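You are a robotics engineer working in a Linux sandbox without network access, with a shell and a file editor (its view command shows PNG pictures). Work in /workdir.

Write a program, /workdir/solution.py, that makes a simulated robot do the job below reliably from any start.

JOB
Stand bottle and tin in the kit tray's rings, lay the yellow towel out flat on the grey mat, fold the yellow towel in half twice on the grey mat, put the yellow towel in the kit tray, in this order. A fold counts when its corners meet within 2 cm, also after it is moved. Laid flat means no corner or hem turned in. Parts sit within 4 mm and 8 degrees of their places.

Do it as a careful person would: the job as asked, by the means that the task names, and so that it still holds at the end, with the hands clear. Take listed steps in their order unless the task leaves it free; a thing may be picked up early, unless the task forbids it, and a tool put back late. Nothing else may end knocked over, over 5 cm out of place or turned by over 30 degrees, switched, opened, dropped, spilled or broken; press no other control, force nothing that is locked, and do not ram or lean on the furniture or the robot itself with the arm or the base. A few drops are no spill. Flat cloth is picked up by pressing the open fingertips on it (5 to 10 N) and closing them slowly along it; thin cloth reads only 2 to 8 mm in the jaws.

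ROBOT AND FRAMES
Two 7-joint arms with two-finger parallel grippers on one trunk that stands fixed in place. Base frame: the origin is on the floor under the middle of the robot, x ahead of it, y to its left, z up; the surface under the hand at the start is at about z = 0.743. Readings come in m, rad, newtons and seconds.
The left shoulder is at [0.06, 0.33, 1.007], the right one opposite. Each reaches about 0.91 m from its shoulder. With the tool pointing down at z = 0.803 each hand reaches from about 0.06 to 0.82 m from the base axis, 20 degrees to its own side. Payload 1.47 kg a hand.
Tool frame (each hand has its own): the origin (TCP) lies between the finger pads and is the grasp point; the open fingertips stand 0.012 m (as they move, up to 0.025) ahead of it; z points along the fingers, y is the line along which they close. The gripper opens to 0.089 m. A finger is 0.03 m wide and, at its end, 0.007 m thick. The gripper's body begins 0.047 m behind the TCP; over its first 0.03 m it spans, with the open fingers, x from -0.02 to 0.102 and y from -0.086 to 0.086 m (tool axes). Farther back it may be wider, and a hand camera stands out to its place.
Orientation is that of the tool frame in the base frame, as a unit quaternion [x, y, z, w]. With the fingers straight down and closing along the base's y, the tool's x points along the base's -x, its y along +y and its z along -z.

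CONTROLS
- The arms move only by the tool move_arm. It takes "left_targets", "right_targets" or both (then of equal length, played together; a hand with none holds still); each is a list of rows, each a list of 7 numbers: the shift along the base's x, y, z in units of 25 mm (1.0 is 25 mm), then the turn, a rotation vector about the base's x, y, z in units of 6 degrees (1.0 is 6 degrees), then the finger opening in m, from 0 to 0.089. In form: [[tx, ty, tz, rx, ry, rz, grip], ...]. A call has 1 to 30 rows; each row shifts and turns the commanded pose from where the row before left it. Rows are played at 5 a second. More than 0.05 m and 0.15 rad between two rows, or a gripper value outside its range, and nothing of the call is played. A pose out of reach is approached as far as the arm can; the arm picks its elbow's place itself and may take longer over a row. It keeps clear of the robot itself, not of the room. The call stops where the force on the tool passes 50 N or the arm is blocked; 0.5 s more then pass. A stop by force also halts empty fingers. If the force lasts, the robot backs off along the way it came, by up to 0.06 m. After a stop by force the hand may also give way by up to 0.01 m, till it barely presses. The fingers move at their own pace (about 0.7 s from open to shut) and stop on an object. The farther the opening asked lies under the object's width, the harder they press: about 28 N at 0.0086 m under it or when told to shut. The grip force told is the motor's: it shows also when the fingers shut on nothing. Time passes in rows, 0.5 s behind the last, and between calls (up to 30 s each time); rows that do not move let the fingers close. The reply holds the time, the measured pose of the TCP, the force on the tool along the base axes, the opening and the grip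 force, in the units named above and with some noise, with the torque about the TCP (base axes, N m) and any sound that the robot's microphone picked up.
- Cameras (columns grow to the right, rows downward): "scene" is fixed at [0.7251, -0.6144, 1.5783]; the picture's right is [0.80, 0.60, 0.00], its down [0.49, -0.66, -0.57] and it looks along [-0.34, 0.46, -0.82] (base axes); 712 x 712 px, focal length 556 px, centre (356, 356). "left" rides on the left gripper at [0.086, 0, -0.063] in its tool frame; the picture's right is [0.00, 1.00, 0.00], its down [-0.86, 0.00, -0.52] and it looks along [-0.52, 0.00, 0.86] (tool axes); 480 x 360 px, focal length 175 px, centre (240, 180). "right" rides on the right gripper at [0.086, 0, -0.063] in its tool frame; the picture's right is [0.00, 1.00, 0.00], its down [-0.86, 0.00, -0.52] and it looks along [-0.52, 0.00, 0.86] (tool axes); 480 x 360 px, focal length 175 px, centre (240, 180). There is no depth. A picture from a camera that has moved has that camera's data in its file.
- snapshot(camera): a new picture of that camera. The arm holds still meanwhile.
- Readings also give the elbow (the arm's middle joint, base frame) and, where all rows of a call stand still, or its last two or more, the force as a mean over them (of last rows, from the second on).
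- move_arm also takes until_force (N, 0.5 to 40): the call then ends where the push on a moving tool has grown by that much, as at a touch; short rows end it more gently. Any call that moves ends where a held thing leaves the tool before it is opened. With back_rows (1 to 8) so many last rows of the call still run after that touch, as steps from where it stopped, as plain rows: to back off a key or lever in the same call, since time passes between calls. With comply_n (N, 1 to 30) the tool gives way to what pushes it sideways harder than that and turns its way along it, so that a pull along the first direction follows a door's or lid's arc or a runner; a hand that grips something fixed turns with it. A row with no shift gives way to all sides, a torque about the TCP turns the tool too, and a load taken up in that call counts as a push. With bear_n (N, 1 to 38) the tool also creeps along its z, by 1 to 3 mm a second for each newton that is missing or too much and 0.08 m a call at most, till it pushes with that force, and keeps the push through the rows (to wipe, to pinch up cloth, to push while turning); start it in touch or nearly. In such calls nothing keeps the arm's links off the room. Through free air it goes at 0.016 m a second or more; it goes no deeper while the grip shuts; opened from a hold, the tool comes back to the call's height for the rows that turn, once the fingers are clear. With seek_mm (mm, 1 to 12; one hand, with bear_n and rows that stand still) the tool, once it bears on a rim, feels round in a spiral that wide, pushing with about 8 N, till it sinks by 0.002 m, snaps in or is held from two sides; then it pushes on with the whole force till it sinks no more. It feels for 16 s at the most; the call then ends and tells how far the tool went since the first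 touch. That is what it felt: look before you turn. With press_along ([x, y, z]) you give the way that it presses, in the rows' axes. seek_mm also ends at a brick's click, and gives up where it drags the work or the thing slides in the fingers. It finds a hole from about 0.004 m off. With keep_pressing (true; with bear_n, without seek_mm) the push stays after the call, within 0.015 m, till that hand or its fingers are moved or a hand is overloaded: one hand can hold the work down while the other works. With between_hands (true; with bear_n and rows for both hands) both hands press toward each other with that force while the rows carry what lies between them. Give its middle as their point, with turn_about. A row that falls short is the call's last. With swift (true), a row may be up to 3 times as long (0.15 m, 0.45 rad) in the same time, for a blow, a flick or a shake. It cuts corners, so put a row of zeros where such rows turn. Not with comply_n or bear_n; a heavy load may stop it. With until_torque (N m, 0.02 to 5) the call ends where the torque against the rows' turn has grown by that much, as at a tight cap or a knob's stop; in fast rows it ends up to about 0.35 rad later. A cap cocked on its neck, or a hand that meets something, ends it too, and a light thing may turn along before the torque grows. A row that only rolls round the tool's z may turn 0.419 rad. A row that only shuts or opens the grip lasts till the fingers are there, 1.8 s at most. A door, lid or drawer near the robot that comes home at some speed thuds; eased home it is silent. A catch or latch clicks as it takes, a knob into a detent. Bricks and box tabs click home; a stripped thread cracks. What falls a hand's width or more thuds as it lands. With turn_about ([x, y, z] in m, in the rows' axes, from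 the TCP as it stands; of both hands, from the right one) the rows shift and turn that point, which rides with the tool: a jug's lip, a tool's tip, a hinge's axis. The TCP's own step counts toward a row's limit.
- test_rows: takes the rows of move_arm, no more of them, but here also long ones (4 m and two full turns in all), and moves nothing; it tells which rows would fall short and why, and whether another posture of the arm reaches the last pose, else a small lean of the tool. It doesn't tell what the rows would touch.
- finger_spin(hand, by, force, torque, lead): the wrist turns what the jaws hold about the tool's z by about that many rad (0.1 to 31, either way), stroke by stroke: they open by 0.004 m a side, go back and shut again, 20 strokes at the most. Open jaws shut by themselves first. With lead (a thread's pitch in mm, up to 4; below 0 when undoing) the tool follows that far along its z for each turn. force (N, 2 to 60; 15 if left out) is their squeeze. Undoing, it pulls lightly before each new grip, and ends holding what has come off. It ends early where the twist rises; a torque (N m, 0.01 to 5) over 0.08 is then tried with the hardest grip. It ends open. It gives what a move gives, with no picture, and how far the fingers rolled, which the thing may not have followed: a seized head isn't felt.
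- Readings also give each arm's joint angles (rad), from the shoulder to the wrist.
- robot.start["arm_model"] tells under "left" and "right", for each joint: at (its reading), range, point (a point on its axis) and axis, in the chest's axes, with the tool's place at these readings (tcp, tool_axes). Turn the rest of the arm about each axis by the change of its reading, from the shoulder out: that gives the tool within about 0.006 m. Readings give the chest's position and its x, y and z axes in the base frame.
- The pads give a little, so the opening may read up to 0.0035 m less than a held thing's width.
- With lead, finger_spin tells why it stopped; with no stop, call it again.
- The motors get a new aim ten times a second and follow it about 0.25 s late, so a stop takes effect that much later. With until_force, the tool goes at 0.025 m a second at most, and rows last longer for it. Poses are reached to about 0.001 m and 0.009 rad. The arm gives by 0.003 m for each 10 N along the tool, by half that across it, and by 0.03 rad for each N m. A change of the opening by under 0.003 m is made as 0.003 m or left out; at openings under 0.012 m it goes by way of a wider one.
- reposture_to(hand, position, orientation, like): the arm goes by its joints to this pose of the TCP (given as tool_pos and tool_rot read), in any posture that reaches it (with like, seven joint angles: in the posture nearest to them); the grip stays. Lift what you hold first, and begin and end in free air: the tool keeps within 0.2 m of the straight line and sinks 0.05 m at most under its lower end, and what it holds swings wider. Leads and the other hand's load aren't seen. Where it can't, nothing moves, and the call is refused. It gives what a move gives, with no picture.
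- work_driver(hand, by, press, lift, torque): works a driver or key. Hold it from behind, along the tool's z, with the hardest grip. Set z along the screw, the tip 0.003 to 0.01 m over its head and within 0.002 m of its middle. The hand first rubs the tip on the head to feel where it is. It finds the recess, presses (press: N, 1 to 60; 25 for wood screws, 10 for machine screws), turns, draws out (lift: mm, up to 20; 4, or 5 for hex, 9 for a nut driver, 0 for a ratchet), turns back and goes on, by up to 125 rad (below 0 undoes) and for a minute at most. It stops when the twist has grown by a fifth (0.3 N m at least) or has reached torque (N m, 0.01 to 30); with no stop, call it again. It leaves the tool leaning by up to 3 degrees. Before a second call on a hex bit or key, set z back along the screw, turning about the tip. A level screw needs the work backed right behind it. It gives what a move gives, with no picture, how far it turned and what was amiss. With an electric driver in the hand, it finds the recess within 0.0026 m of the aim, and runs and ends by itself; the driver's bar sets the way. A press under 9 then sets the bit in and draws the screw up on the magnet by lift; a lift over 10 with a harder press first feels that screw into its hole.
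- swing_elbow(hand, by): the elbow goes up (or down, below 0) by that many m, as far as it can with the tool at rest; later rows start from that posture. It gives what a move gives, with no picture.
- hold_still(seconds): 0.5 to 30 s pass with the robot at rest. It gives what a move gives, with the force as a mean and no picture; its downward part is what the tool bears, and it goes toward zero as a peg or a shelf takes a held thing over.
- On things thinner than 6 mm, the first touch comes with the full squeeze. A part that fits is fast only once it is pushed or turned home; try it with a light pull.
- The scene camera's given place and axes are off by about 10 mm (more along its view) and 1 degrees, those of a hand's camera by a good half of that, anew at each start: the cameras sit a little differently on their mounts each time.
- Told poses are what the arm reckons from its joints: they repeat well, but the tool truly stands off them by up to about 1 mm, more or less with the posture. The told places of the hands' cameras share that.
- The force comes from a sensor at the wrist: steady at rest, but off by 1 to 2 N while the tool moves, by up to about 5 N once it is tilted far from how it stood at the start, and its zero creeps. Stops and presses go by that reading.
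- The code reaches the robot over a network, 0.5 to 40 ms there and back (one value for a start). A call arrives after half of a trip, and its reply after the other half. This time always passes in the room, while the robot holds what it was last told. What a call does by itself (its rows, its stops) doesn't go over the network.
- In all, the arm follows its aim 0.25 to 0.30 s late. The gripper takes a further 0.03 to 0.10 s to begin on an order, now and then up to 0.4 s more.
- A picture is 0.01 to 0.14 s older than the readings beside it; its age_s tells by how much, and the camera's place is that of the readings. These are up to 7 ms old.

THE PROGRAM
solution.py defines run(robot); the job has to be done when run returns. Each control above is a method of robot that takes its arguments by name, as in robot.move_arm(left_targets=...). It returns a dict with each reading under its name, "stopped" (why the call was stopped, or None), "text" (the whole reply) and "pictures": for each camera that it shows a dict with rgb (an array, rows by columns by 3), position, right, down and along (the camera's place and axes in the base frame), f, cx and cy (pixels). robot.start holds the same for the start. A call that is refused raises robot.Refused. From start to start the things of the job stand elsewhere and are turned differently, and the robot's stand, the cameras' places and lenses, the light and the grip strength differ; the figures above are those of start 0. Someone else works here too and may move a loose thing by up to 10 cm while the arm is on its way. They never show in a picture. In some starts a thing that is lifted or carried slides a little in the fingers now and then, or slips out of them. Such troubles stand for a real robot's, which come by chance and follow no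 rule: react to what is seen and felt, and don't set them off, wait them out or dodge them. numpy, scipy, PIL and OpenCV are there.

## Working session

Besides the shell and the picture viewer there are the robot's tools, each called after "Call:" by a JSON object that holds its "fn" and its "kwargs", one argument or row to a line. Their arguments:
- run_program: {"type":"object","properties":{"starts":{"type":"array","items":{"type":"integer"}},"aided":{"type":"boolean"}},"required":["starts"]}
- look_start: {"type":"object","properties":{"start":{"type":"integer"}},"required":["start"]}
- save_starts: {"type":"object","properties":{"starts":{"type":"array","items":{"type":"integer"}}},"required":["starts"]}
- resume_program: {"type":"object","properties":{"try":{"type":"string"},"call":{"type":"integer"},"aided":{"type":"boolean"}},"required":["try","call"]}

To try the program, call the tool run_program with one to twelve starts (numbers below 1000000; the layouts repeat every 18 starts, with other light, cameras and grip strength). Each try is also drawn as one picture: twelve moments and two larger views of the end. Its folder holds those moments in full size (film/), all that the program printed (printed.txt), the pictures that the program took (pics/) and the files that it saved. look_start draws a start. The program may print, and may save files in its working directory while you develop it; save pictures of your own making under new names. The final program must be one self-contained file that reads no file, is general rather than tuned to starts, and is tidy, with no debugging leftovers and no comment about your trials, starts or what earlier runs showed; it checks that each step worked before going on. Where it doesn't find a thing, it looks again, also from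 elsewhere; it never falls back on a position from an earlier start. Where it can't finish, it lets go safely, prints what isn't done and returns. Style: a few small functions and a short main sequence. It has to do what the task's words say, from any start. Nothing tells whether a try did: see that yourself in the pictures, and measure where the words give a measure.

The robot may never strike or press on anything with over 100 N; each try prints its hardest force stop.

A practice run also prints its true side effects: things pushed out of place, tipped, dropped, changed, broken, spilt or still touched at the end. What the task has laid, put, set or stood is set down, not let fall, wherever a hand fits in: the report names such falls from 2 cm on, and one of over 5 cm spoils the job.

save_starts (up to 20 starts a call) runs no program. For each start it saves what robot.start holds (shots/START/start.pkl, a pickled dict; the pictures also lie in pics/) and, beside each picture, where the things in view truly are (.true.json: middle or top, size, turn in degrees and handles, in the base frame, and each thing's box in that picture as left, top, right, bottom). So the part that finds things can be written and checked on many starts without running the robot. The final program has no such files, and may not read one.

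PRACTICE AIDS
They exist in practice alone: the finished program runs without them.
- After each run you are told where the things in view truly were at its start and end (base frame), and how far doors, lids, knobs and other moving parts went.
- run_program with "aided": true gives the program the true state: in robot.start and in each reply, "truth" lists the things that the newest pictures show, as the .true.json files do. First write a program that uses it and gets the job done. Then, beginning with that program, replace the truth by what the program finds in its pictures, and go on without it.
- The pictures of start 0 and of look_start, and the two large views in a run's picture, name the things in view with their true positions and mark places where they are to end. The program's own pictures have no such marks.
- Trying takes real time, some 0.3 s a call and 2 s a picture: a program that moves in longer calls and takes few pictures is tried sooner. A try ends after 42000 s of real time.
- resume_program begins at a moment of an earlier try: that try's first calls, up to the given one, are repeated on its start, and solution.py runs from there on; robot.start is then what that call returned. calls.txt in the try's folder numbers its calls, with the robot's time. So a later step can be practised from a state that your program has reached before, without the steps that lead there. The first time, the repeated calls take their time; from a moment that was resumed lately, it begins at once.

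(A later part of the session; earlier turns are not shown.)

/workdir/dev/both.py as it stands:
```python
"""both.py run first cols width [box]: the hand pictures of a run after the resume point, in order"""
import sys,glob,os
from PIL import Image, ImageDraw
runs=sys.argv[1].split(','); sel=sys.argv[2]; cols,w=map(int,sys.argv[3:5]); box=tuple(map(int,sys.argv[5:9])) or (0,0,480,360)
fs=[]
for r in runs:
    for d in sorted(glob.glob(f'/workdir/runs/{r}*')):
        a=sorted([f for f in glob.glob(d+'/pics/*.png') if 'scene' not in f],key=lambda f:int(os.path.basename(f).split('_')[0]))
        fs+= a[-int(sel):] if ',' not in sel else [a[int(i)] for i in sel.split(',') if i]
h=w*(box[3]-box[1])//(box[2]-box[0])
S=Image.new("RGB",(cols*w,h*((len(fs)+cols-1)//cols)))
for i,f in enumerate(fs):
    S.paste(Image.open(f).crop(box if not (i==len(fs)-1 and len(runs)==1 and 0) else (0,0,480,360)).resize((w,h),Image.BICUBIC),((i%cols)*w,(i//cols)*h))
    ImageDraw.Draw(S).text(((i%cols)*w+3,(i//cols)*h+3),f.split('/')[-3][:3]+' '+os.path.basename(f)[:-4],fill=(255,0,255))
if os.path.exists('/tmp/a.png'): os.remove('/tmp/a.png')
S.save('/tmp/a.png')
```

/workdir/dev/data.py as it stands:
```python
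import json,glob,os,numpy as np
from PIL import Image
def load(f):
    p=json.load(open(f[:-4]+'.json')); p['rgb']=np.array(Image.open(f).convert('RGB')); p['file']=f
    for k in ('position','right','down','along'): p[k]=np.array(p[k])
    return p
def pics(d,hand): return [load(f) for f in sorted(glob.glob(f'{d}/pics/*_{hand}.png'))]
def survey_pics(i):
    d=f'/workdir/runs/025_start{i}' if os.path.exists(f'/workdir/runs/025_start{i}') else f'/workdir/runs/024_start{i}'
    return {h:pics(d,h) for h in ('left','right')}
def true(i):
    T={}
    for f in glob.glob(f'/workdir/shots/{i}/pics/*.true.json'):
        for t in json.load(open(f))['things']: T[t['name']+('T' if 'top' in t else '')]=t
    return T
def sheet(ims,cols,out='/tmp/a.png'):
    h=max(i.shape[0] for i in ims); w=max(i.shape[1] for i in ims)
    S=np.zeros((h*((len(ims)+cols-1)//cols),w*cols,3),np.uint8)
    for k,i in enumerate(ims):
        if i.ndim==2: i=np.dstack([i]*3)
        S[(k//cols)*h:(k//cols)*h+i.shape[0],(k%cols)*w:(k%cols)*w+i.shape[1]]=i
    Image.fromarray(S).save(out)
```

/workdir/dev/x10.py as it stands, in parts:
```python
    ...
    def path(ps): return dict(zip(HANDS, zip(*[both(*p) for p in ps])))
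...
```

```bash
cd /workdir; cat runs/06[67]_start3/log.txt; python3 dev/both.py 066,067 10 5 310 100 30 380 260
```

```text
OPT 0 {'sp': -0.002, 'rl': 10, 'drag': 0.009, 'g': 0.034, 'bite': 0.022, 'roll': 10, 'push': 3} 13:23:20
pinch .008 .0027
@ pinched 368.4 [[.448 -.109 .745] [.45 -.106 .744] [.719 -.094 .746] [.711 -.093 .746]] .47 .762 10:3 32:8
gaps .0035 .0027
@ hanging 371.8 [[.687 -.107 .779] [.688 -.105 .781] [.704 -.104 .771] [.724 -.095 .791]] .1 .923 10:2 20:19 21:18 30:40 31:38 32:29
@ FOLDED 377.3 [[.604 -.105 .744] [.609 -.106 .745] [.618 -.103 .749] [.608 -.1 .75]] .25 .765 10:5 20:15 21:10 30:8 31:7 32:10
[[.4632 -.2452] [.6144 -.2527] [.619 -.0986] [.4634 -.0964]] [.1535 .1515] .0089
down [.5394 -.245 .771] [-.2 .7 1.4]
nip . [.5397 -.2294 .7698]
@ nipped 394.2 [[.604 -.105 .744] [.61 -.106 .745] [.618 -.103 .749] [.609 -.099 .75]] .24 .772 10:6 20:15 21:9 30:9 31:8 32:9
@ over 396.8 [[.604 -.105 .744] [.61 -.106 .745] [.618 -.103 .749] [.609 -.099 .75]] .25 .765 10:6 20:15 21:9 30:9 31:8 32:9
@ laid 399.4 [[.604 -.105 .744] [.61 -.106 .745] [.618 -.103 .749] [.609 -.099 .75]] .25 .765 10:6 20:15 21:9 30:9 31:8 32:9
@ RESULT 401.8 [[.604 -.105 .744] [.61 -.106 .745] [.618 -.103 .749] [.609 -.099 .75]] .25 .765 10:6 20:15 21:9 30:9 31:8 32:9
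OPT 1 {'bite': 0.032, 'roll': 8, 'drag': 0.007} 13:30:05
pinch .004 .0032
@ pinched 367.9 [[.45 -.107 .745] [.451 -.105 .744] [.722 -.098 .746] [.715 -.096 .746]] .47 .766 10:2 32:7
gaps .0032 .0027
@ hanging 371.9 [[.719 -.105 .777] [.718 -.107 .769] [.755 -.111 .774] [.758 -.106 .786]] .11 .923 10:8 20:36 21:37 30:40 31:43 32:13
@ FOLDED 377.4 [[.608 -.107 .744] [.62 -.111 .744] [.621 -.112 .748] [.609 -.104 .75]] .28 .765 10:12 20:14 21:4 30:6 31:14 32:14
[[.4638 -.2551] [.6143 -.2559] [.6227 -.1014] [.46 -.1037]] [.1566 .153] .0103
down [.5389 -.2442 .7702] [.1 .9 1.]
nip .0025 [.5397 -.2245 .7705]
@ nipped 394.8 [[.608 -.107 .744] [.621 -.108 .744] [.622 -.109 .748] [.61 -.105 .75]] .26 .784 10:13 20:14 21:4 30:6 31:12 32:12
@ over 397.2 [[.587 -.127 .766] [.582 -.142 .751] [.634 -.242 .747] [.613 -.242 .749]] .21 .833 10:21 32:21
@ laid 399.9 [[.598 -.314 .759] [.585 -.312 .76] [.629 -.394 .747] [.61 -.396 .747]] .31 .796 10:13 20:86 21:93 30:83 31:88 32:19
@ RESULT 402.1 [[.598 -.313 .76] [.585 -.311 .761] [.629 -.394 .748] [.61 -.395 .747]] .33 .789 10:13 20:87 21:94 30:83 31:88 32:19
```

View /tmp/a.png

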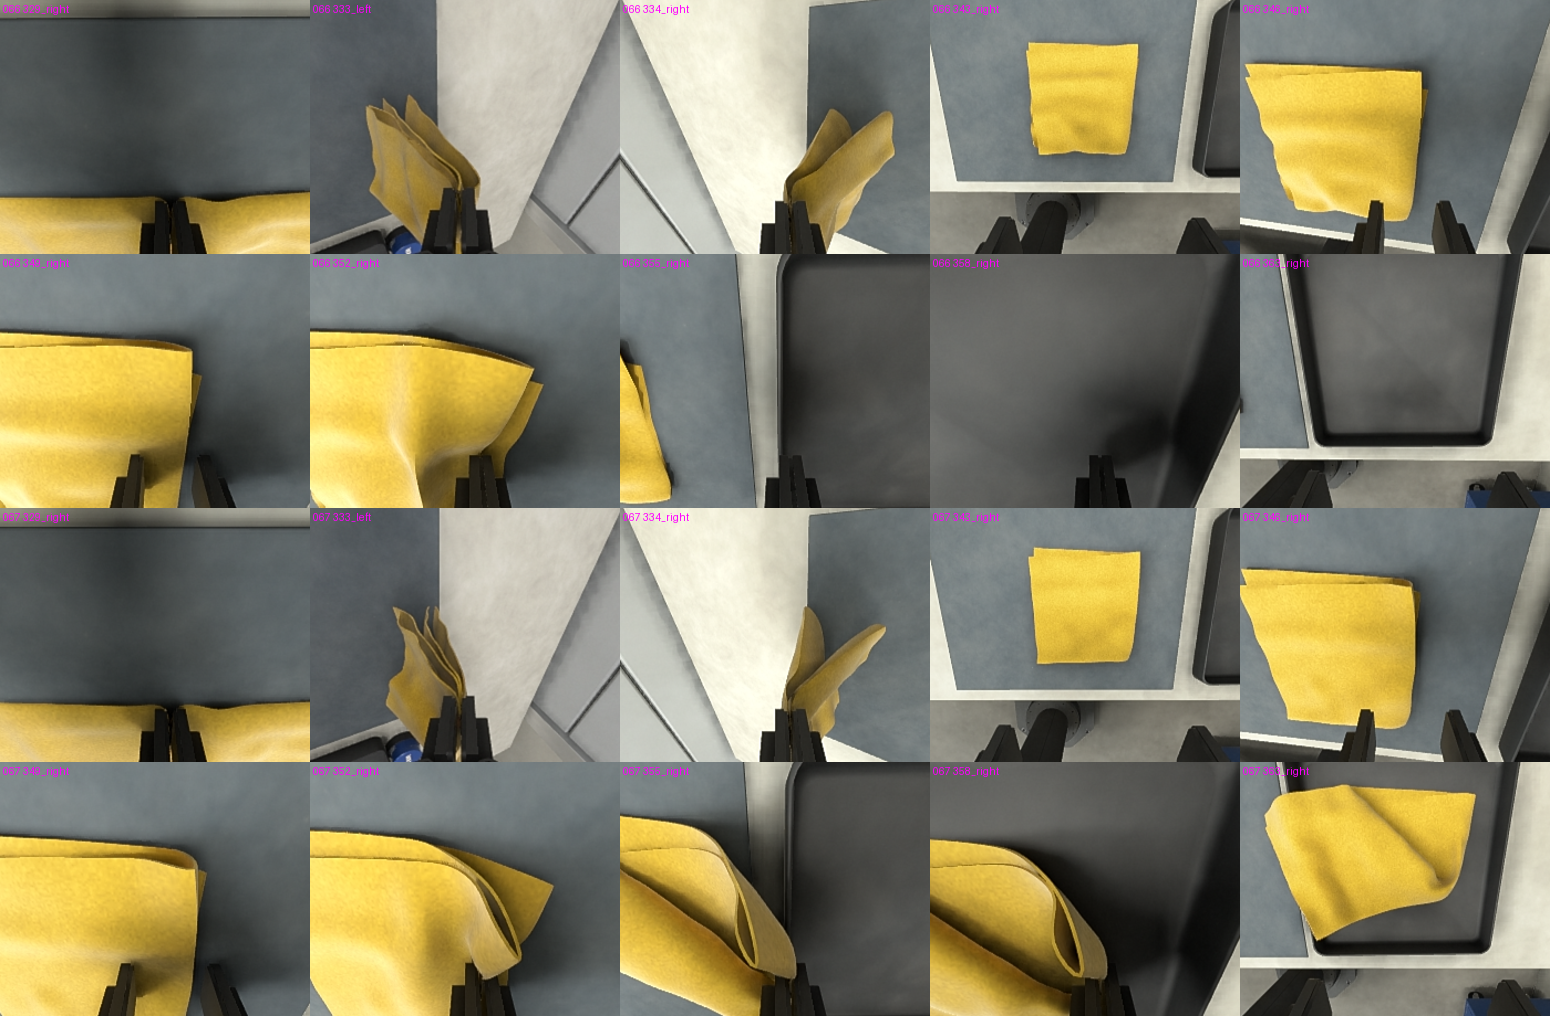

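```bash
cd /workdir
cat dev/env.py; ls runs/057_start1/pics | head -8; for i in 0 1 2 3 4 6 7 9; do echo "--$i"; sed -n '1,/===== spread/p' runs/057_start$i/log.txt | grep -E "LOST|RIM|TROUBLE|seated|stop|set down" | cut -c1-110; done
```

```text
import sys,glob,pickle,os; sys.path.insert(0,'/workdir/dev')
from data import *
exec("".join(open(f).read() for f in sorted(glob.glob('/workdir/src/[a-y]_*.py'))))
def cams(i):
    s=pickle.load(open(f'/workdir/shots/{i}/start.pkl','rb'))
    return {h:Camera({**s['pictures'][h],'position':np.array(s['pictures'][h]['position'])},np.array(s[h+'_tool_pos']),Rotation.from_quat(s[h+'_tool_rot'])) for h in HANDS}
def views(i,cal=True):
    C=cams(i); S=survey_pics(i); V={h:[View(p,C[h]) for p in S[h]] for h in HANDS}
    m=find_mat([V[h][1] for h in HANDS])
    if cal: m=calibrate([v for h in HANDS for v in V[h][1:5]],m)
    return V,m
000_left.json
000_left.png
000_right.json
000_right.png
000_scene.json
000_scene.png
003_left.json
003_left.png
--0
   !! stop 61.7 stopped in row 9 (left hand): the held thing left the tool; the commanded pose is now the meas
  LOST [true [.596 .054] .739 5]
  set down [-.0008 -.0006 .0004] [.1 .4 .3] [true [.312 -.126] .742 5]
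  set down [.0004 .0005 .0003] [.2 . .4] [true [.485 -.065] .743 0]
  set down [-.0002 -.0002 -.0004] [-.2 .2 .5] [true [.493 -.358] .744 0]
seated? [.4944 -.358] [.4948 -.3569] [true [.493 -.358] .744 0]
  set down [.0005 .0003 .0011] [-.6 -.1 -.3] [true [.493 -.457] .744 0]
seated? [.4937 -.4568] [.4946 -.4566] [true [.493 -.457] .744 0]
--1
TROUBLE the bottle could not be brought to the mat
--2
  set down [-.0014 .0002 .0188] [-.6 .7 .6] [true [.49 -.019] .737 39]
   !! stop 82.6 stopped in row 5 (left hand): the held thing left the tool; the commanded pose is now the meas
  LOST [true [.794 .232] .74 0]
  set down [.0003 .0008 -.0007] [-.1 .1 .3] [true [.635 .036] .743 0]
  set down [. .0004 -.0001] [.3 -.7 .] [true [.643 -.256] .744 0]
seated? [.6438 -.2555] [.6429 -.2569] [true [.643 -.256] .744 0]
TROUBLE the bottle is lost
--3
  set down [.0007 -.0005 .0004] [.2 .5 .1] [true [.516 -.176] .743 1]
  set down [-.0001 -.0002 -.0005] [.1 -.1 .2] [true [.685 -.115] .743 0]
  set down [-.0001 -.0002 .0001] [-.3 . .] [true [.694 -.406] .744 0]
seated? [.6925 -.4051] [.694 -.4061] [true [.694 -.406] .744 0]
  set down [.0006 -.0002 .0097] [-.2 .2 .1] [true [.694 -.506] .744 1]
  RIM [-.01 .] [. .2 .2] [.6942 -.5059] [[.548 -.463 .744] -90.0]
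  set down [.0001 -.0003 .0094] [-.6 -.8 .5] [true [.694 -.504] .744 0]
  RIM [-.16 .02] [-.3 -.9 .5] [.6942 -.5039] [[.548 -.462 .744] -90.0]
  set down [-.0002 .0002 .0095] [-.1 -1. .] [true [.694 -.502] .744 0]
  RIM [.02 -.02] [. -.7 .3] [.6945 -.5019] [[.548 -.461 .744] -89.0]
  set down [.0003 -.0002 .0092] [. . -.3] [true [.693 -.503] .744 0]
  RIM [-.01 .] [-.4 .1 .2] [.6931 -.5033] [[.548 -.461 .744] -89.0]
  set down [.0006 -.0007 .0093] [-.2 .4 .4] [true [.693 -.502] .744 0]
  RIM [.04 .01] [.1 .1 .3] [.6931 -.5013] [[.548 -.461 .744] -89.0]
seated? [.6936 -.5021] [.6942 -.5059] [true [.694 -.504] .744 0]
--4
  set down [-.0005 .0002 -.0012] [. .2 .] [true [.464 -.074] .743 0]
  set down [.0003 -.0008 .0006] [.5 -.2 .2] [true [.635 -.015] .743 0]
  set down [.0001 -.0001 .0067] [.6 -.1 -1.2] [true [.643 -.308] .746 8]
seated? [.6419 -.304] [.6453 -.3065] [true [.641 -.308] .744 0]
TROUBLE the tin is not in its ring
--6
  set down [.0002 .0002 .0004] [.8 .1 .6] [true [.517 -.176] .743 0]
  set down [.0004 -.0009 -.0009] [.4 -.3 .6] [true [.686 -.115] .743 0]
   !! stop 109.3 stopped in row 15 (right hand): the held thing left the tool; the commanded pose is now the m
seated? None [.6944 -.4078] [true [.612 -.38] .74 0]
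TROUBLE the tin is not in its ring
--7
  LOST [true [.413 -.025] .743 0]
  set down [-.0003 -. .0004] [.7 -.1 .3] [true [.583 .033] .743 0]
   !! stop 106.5 stopped in row 6 (right hand): the held thing left the tool; the commanded pose is now the me
seated? [.577 .0039] [.5945 -.261] [true [.577 .005] .743 0]
  set down [.0001 .0005 -.0009] [-.3 -.1 .] [true [.594 -.258] .744 1]
seated? [.594 -.2569] [.5935 -.258] [true [.594 -.258] .744 0]
  set down [.0001 .0006 .0012] [. . -.5] [true [.595 -.358] .744 0]
seated? [.5943 -.3581] [.5944 -.3583] [true [.595 -.358] .744 0]
--9
  set down [.0008 . .0002] [-.3 .6 .7] [true [.415 .026] .743 1]
  set down [.0002 -.0009 .0014] [-.3 .4 .1] [true [.584 .085] .743 0]
   !! stop 125.8 stopped in row 5 (right hand): the held thing left the tool; the commanded pose is now the me
seated? None [.5939 -.2084] [true [.586 .086] .743 0]
  set down [.0007 -.0001 .0001] [-.1 .1 .1] [true [.594 -.207] .744 1]
seated? [.5924 -.2042] [.5931 -.2061] [true [.594 -.206] .744 0]
  set down [-.0004 -.0004 .0006] [-.1 .2 -.5] [true [.593 -.307] .744 1]
seated? [.5925 -.3058] [.5934 -.3062] [true [.593 -.307] .744 0]
```

```bash
cd /workdir && cat dev/data.py | head -30; python3 - <<'EOF'
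import json,glob,os
from PIL import Image, ImageDraw
out=[]
for r in (1,2,4,6):
    fs=sorted([f for f in glob.glob(f'runs/057_start{r}/pics/*.json') if 'scene' not in f and 'true' not in f],key=lambda f:int(os.path.basename(f).split('_')[0]))
    sel=[]
    for f in fs[10:60]:
        j=json.load(open(f)); p=j['position']
        sel.append((os.path.basename(f)[:-5],[round(x,2) for x in p]))
    print(r,[s for s in sel if s[1][2]>0.99][:22])
EOF
```

```text
import json,glob,os,numpy as np
from PIL import Image
def load(f):
    p=json.load(open(f[:-4]+'.json')); p['rgb']=np.array(Image.open(f).convert('RGB')); p['file']=f
    for k in ('position','right','down','along'): p[k]=np.array(p[k])
    return p
def pics(d,hand): return [load(f) for f in sorted(glob.glob(f'{d}/pics/*_{hand}.png'))]
def survey_pics(i):
    d=f'/workdir/runs/025_start{i}' if os.path.exists(f'/workdir/runs/025_start{i}') else f'/workdir/runs/024_start{i}'
    return {h:pics(d,h) for h in ('left','right')}
def true(i):
    T={}
    for f in glob.glob(f'/workdir/shots/{i}/pics/*.true.json'):
        for t in json.load(open(f))['things']: T[t['name']+('T' if 'top' in t else '')]=t
    return T
def sheet(ims,cols,out='/tmp/a.png'):
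    h=max(i.shape[0] for i in ims); w=max(i.shape[1] for i in ims)
    S=np.zeros((h*((len(ims)+cols-1)//cols),w*cols,3),np.uint8)
    for k,i in enumerate(ims):
        if i.ndim==2: i=np.dstack([i]*3)
        S[(k//cols)*h:(k//cols)*h+i.shape[0],(k%cols)*w:(k%cols)*w+i.shape[1]]=i
    Image.fromarray(S).save(out)
1 [('044_left', [0.68, 0.22, 1.14]), ('047_left', [0.78, 0.2, 1.14]), ('051_left', [0.66, 0.42, 1.14]), ('054_left', [0.55, 0.0, 1.14]), ('058_left', [0.51, 0.3, 1.0]), ('065_left', [0.51, 0.3, 1.0]), ('072_left', [0.51, 0.3, 1.0]), ('079_left', [0.51, 0.3, 1.0]), ('086_left', [0.51, 0.3, 1.14]), ('090_left', [0.51, 0.3, 1.0]), ('097_left', [0.51, 0.3, 1.0]), ('104_left', [0.51, 0.3, 1.0]), ('111_left', [0.51, 0.3, 1.0]), ('118_left', [0.51, 0.3, 1.14]), ('122_left', [0.51, 0.3, 1.0]), ('129_left', [0.51, 0.3, 1.0]), ('136_left', [0.51, 0.3, 1.0]), ('143_left', [0.51, 0.3, 1.0]), ('150_left', [0.51, 0.3, 1.14]), ('153_left', [0.51, 0.3, 1.0]), ('161_left', [0.51, 0.3, 1.0]), ('168_left', [0.51, 0.3, 1.0])]
2 [('043_left', [0.68, 0.22, 1.14]), ('046_left', [0.69, 0.24, 1.0]), ('064_left', [0.68, 0.22, 1.14]), ('067_left', [0.81, 0.28, 1.0]), ('083_left', [0.76, 0.22, 1.14]), ('086_left', [0.79, 0.23, 1.0]), ('107_right', [0.53, -0.29, 1.13]), ('110_right', [0.63, 0.04, 1.0]), ('129_right', [0.64, -0.25, 1.0]), ('133_right', [0.46, -0.02, 1.0]), ('136_right', [0.46, -0.02, 1.14]), ('140_right', [0.68, -0.22, 1.14]), ('143_right', [0.78, -0.2, 1.14]), ('146_right', [0.66, -0.42, 1.14]), ('150_right', [0.55, 0.0, 1.14]), ('153_right', [0.42, -0.3, 1.14]), ('159_left', [0.47, 0.3, 1.14]), ('210_left', [0.52, 0.0, 1.14]), ('231_left', [0.52, 0.0, 1.14]), ('276_left', [0.53, 0.01, 1.14]), ('317_left', [0.52, 0.01, 1.14]), ('357_left', [0.52, 0.0, 1.14])]
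4 [('043_left', [0.68, 0.22, 1.14]), ('047_left', [0.74, 0.21, 1.0]), ('064_left', [0.68, 0.22, 1.14]), ('067_left', [0.65, 0.27, 1.0]), ('087_right', [0.54, -0.34, 1.13]), ('091_right', [0.63, -0.01, 1.0]), ('104_right', [0.64, -0.01, 1.0]), ('107_right', [0.63, -0.01, 1.14]), ('110_right', [0.66, 0.07, 1.0]), ('129_right', [0.65, -0.3, 1.0]), ('133_right', [0.66, 0.08, 1.14]), ('136_right', [0.64, -0.31, 1.0]), ('140_right', [0.64, -0.31, 1.14]), ('143_right', [0.68, -0.22, 1.14]), ('146_right', [0.78, -0.2, 1.14]), ('150_right', [0.66, -0.42, 1.14]), ('153_right', [0.55, 0.0, 1.14]), ('156_right', [0.64, -0.31, 1.0]), ('160_right', [0.64, -0.31, 1.14]), ('163_right', [0.68, -0.22, 1.14]), ('166_right', [0.78, -0.2, 1.14]), ('169_right', [0.66, -0.42, 1.14])]
6 [('043_left', [0.68, 0.22, 1.14]), ('046_left', [0.77, 0.08, 1.0]), ('063_left', [0.68, 0.22, 1.14]), ('066_left', [0.69, 0.19, 1.0]), ('086_right', [0.59, -0.44, 1.13]), ('090_right', [0.69, -0.11, 1.0]), ('104_right', [0.7, -0.41, 1.0]), ('108_right', [0.69, -0.11, 1.14]), ('112_right', [0.62, -0.38, 1.0]), ('115_right', [0.62, -0.38, 1.14]), ('118_right', [0.61, -0.38, 1.0]), ('122_right', [0.51, -0.14, 1.0]), ('125_right', [0.61, -0.38, 1.14]), ('128_right', [0.61, -0.38, 1.0]), ('132_right', [0.61, -0.38, 1.14]), ('137_left', [0.52, 0.16, 1.14]), ('194_left', [0.57, -0.14, 1.14]), ('259_left', [0.57, -0.14, 1.15])]
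```

```bash
cd /workdir && python3 - <<'EOF'
from PIL import Image, ImageDraw
fs=['1/044_left','1/058_left','2/133_right','2/136_right','4/136_right','6/112_right','6/115_right','2/046_left']
S=Image.new("RGB",(1600,600))
for i,f in enumerate(fs):
    r,n=f.split('/'); im=Image.open(f'runs/057_start{r}/pics/{n}.png').resize((400,300),Image.LANCZOS); ImageDraw.Draw(im).text((3,3),f,fill=(255,0,255)); S.paste(im,((i%4)*400,(i//4)*300))
S.save('/tmp/a.png')
EOF
```

```text
(no output)
```

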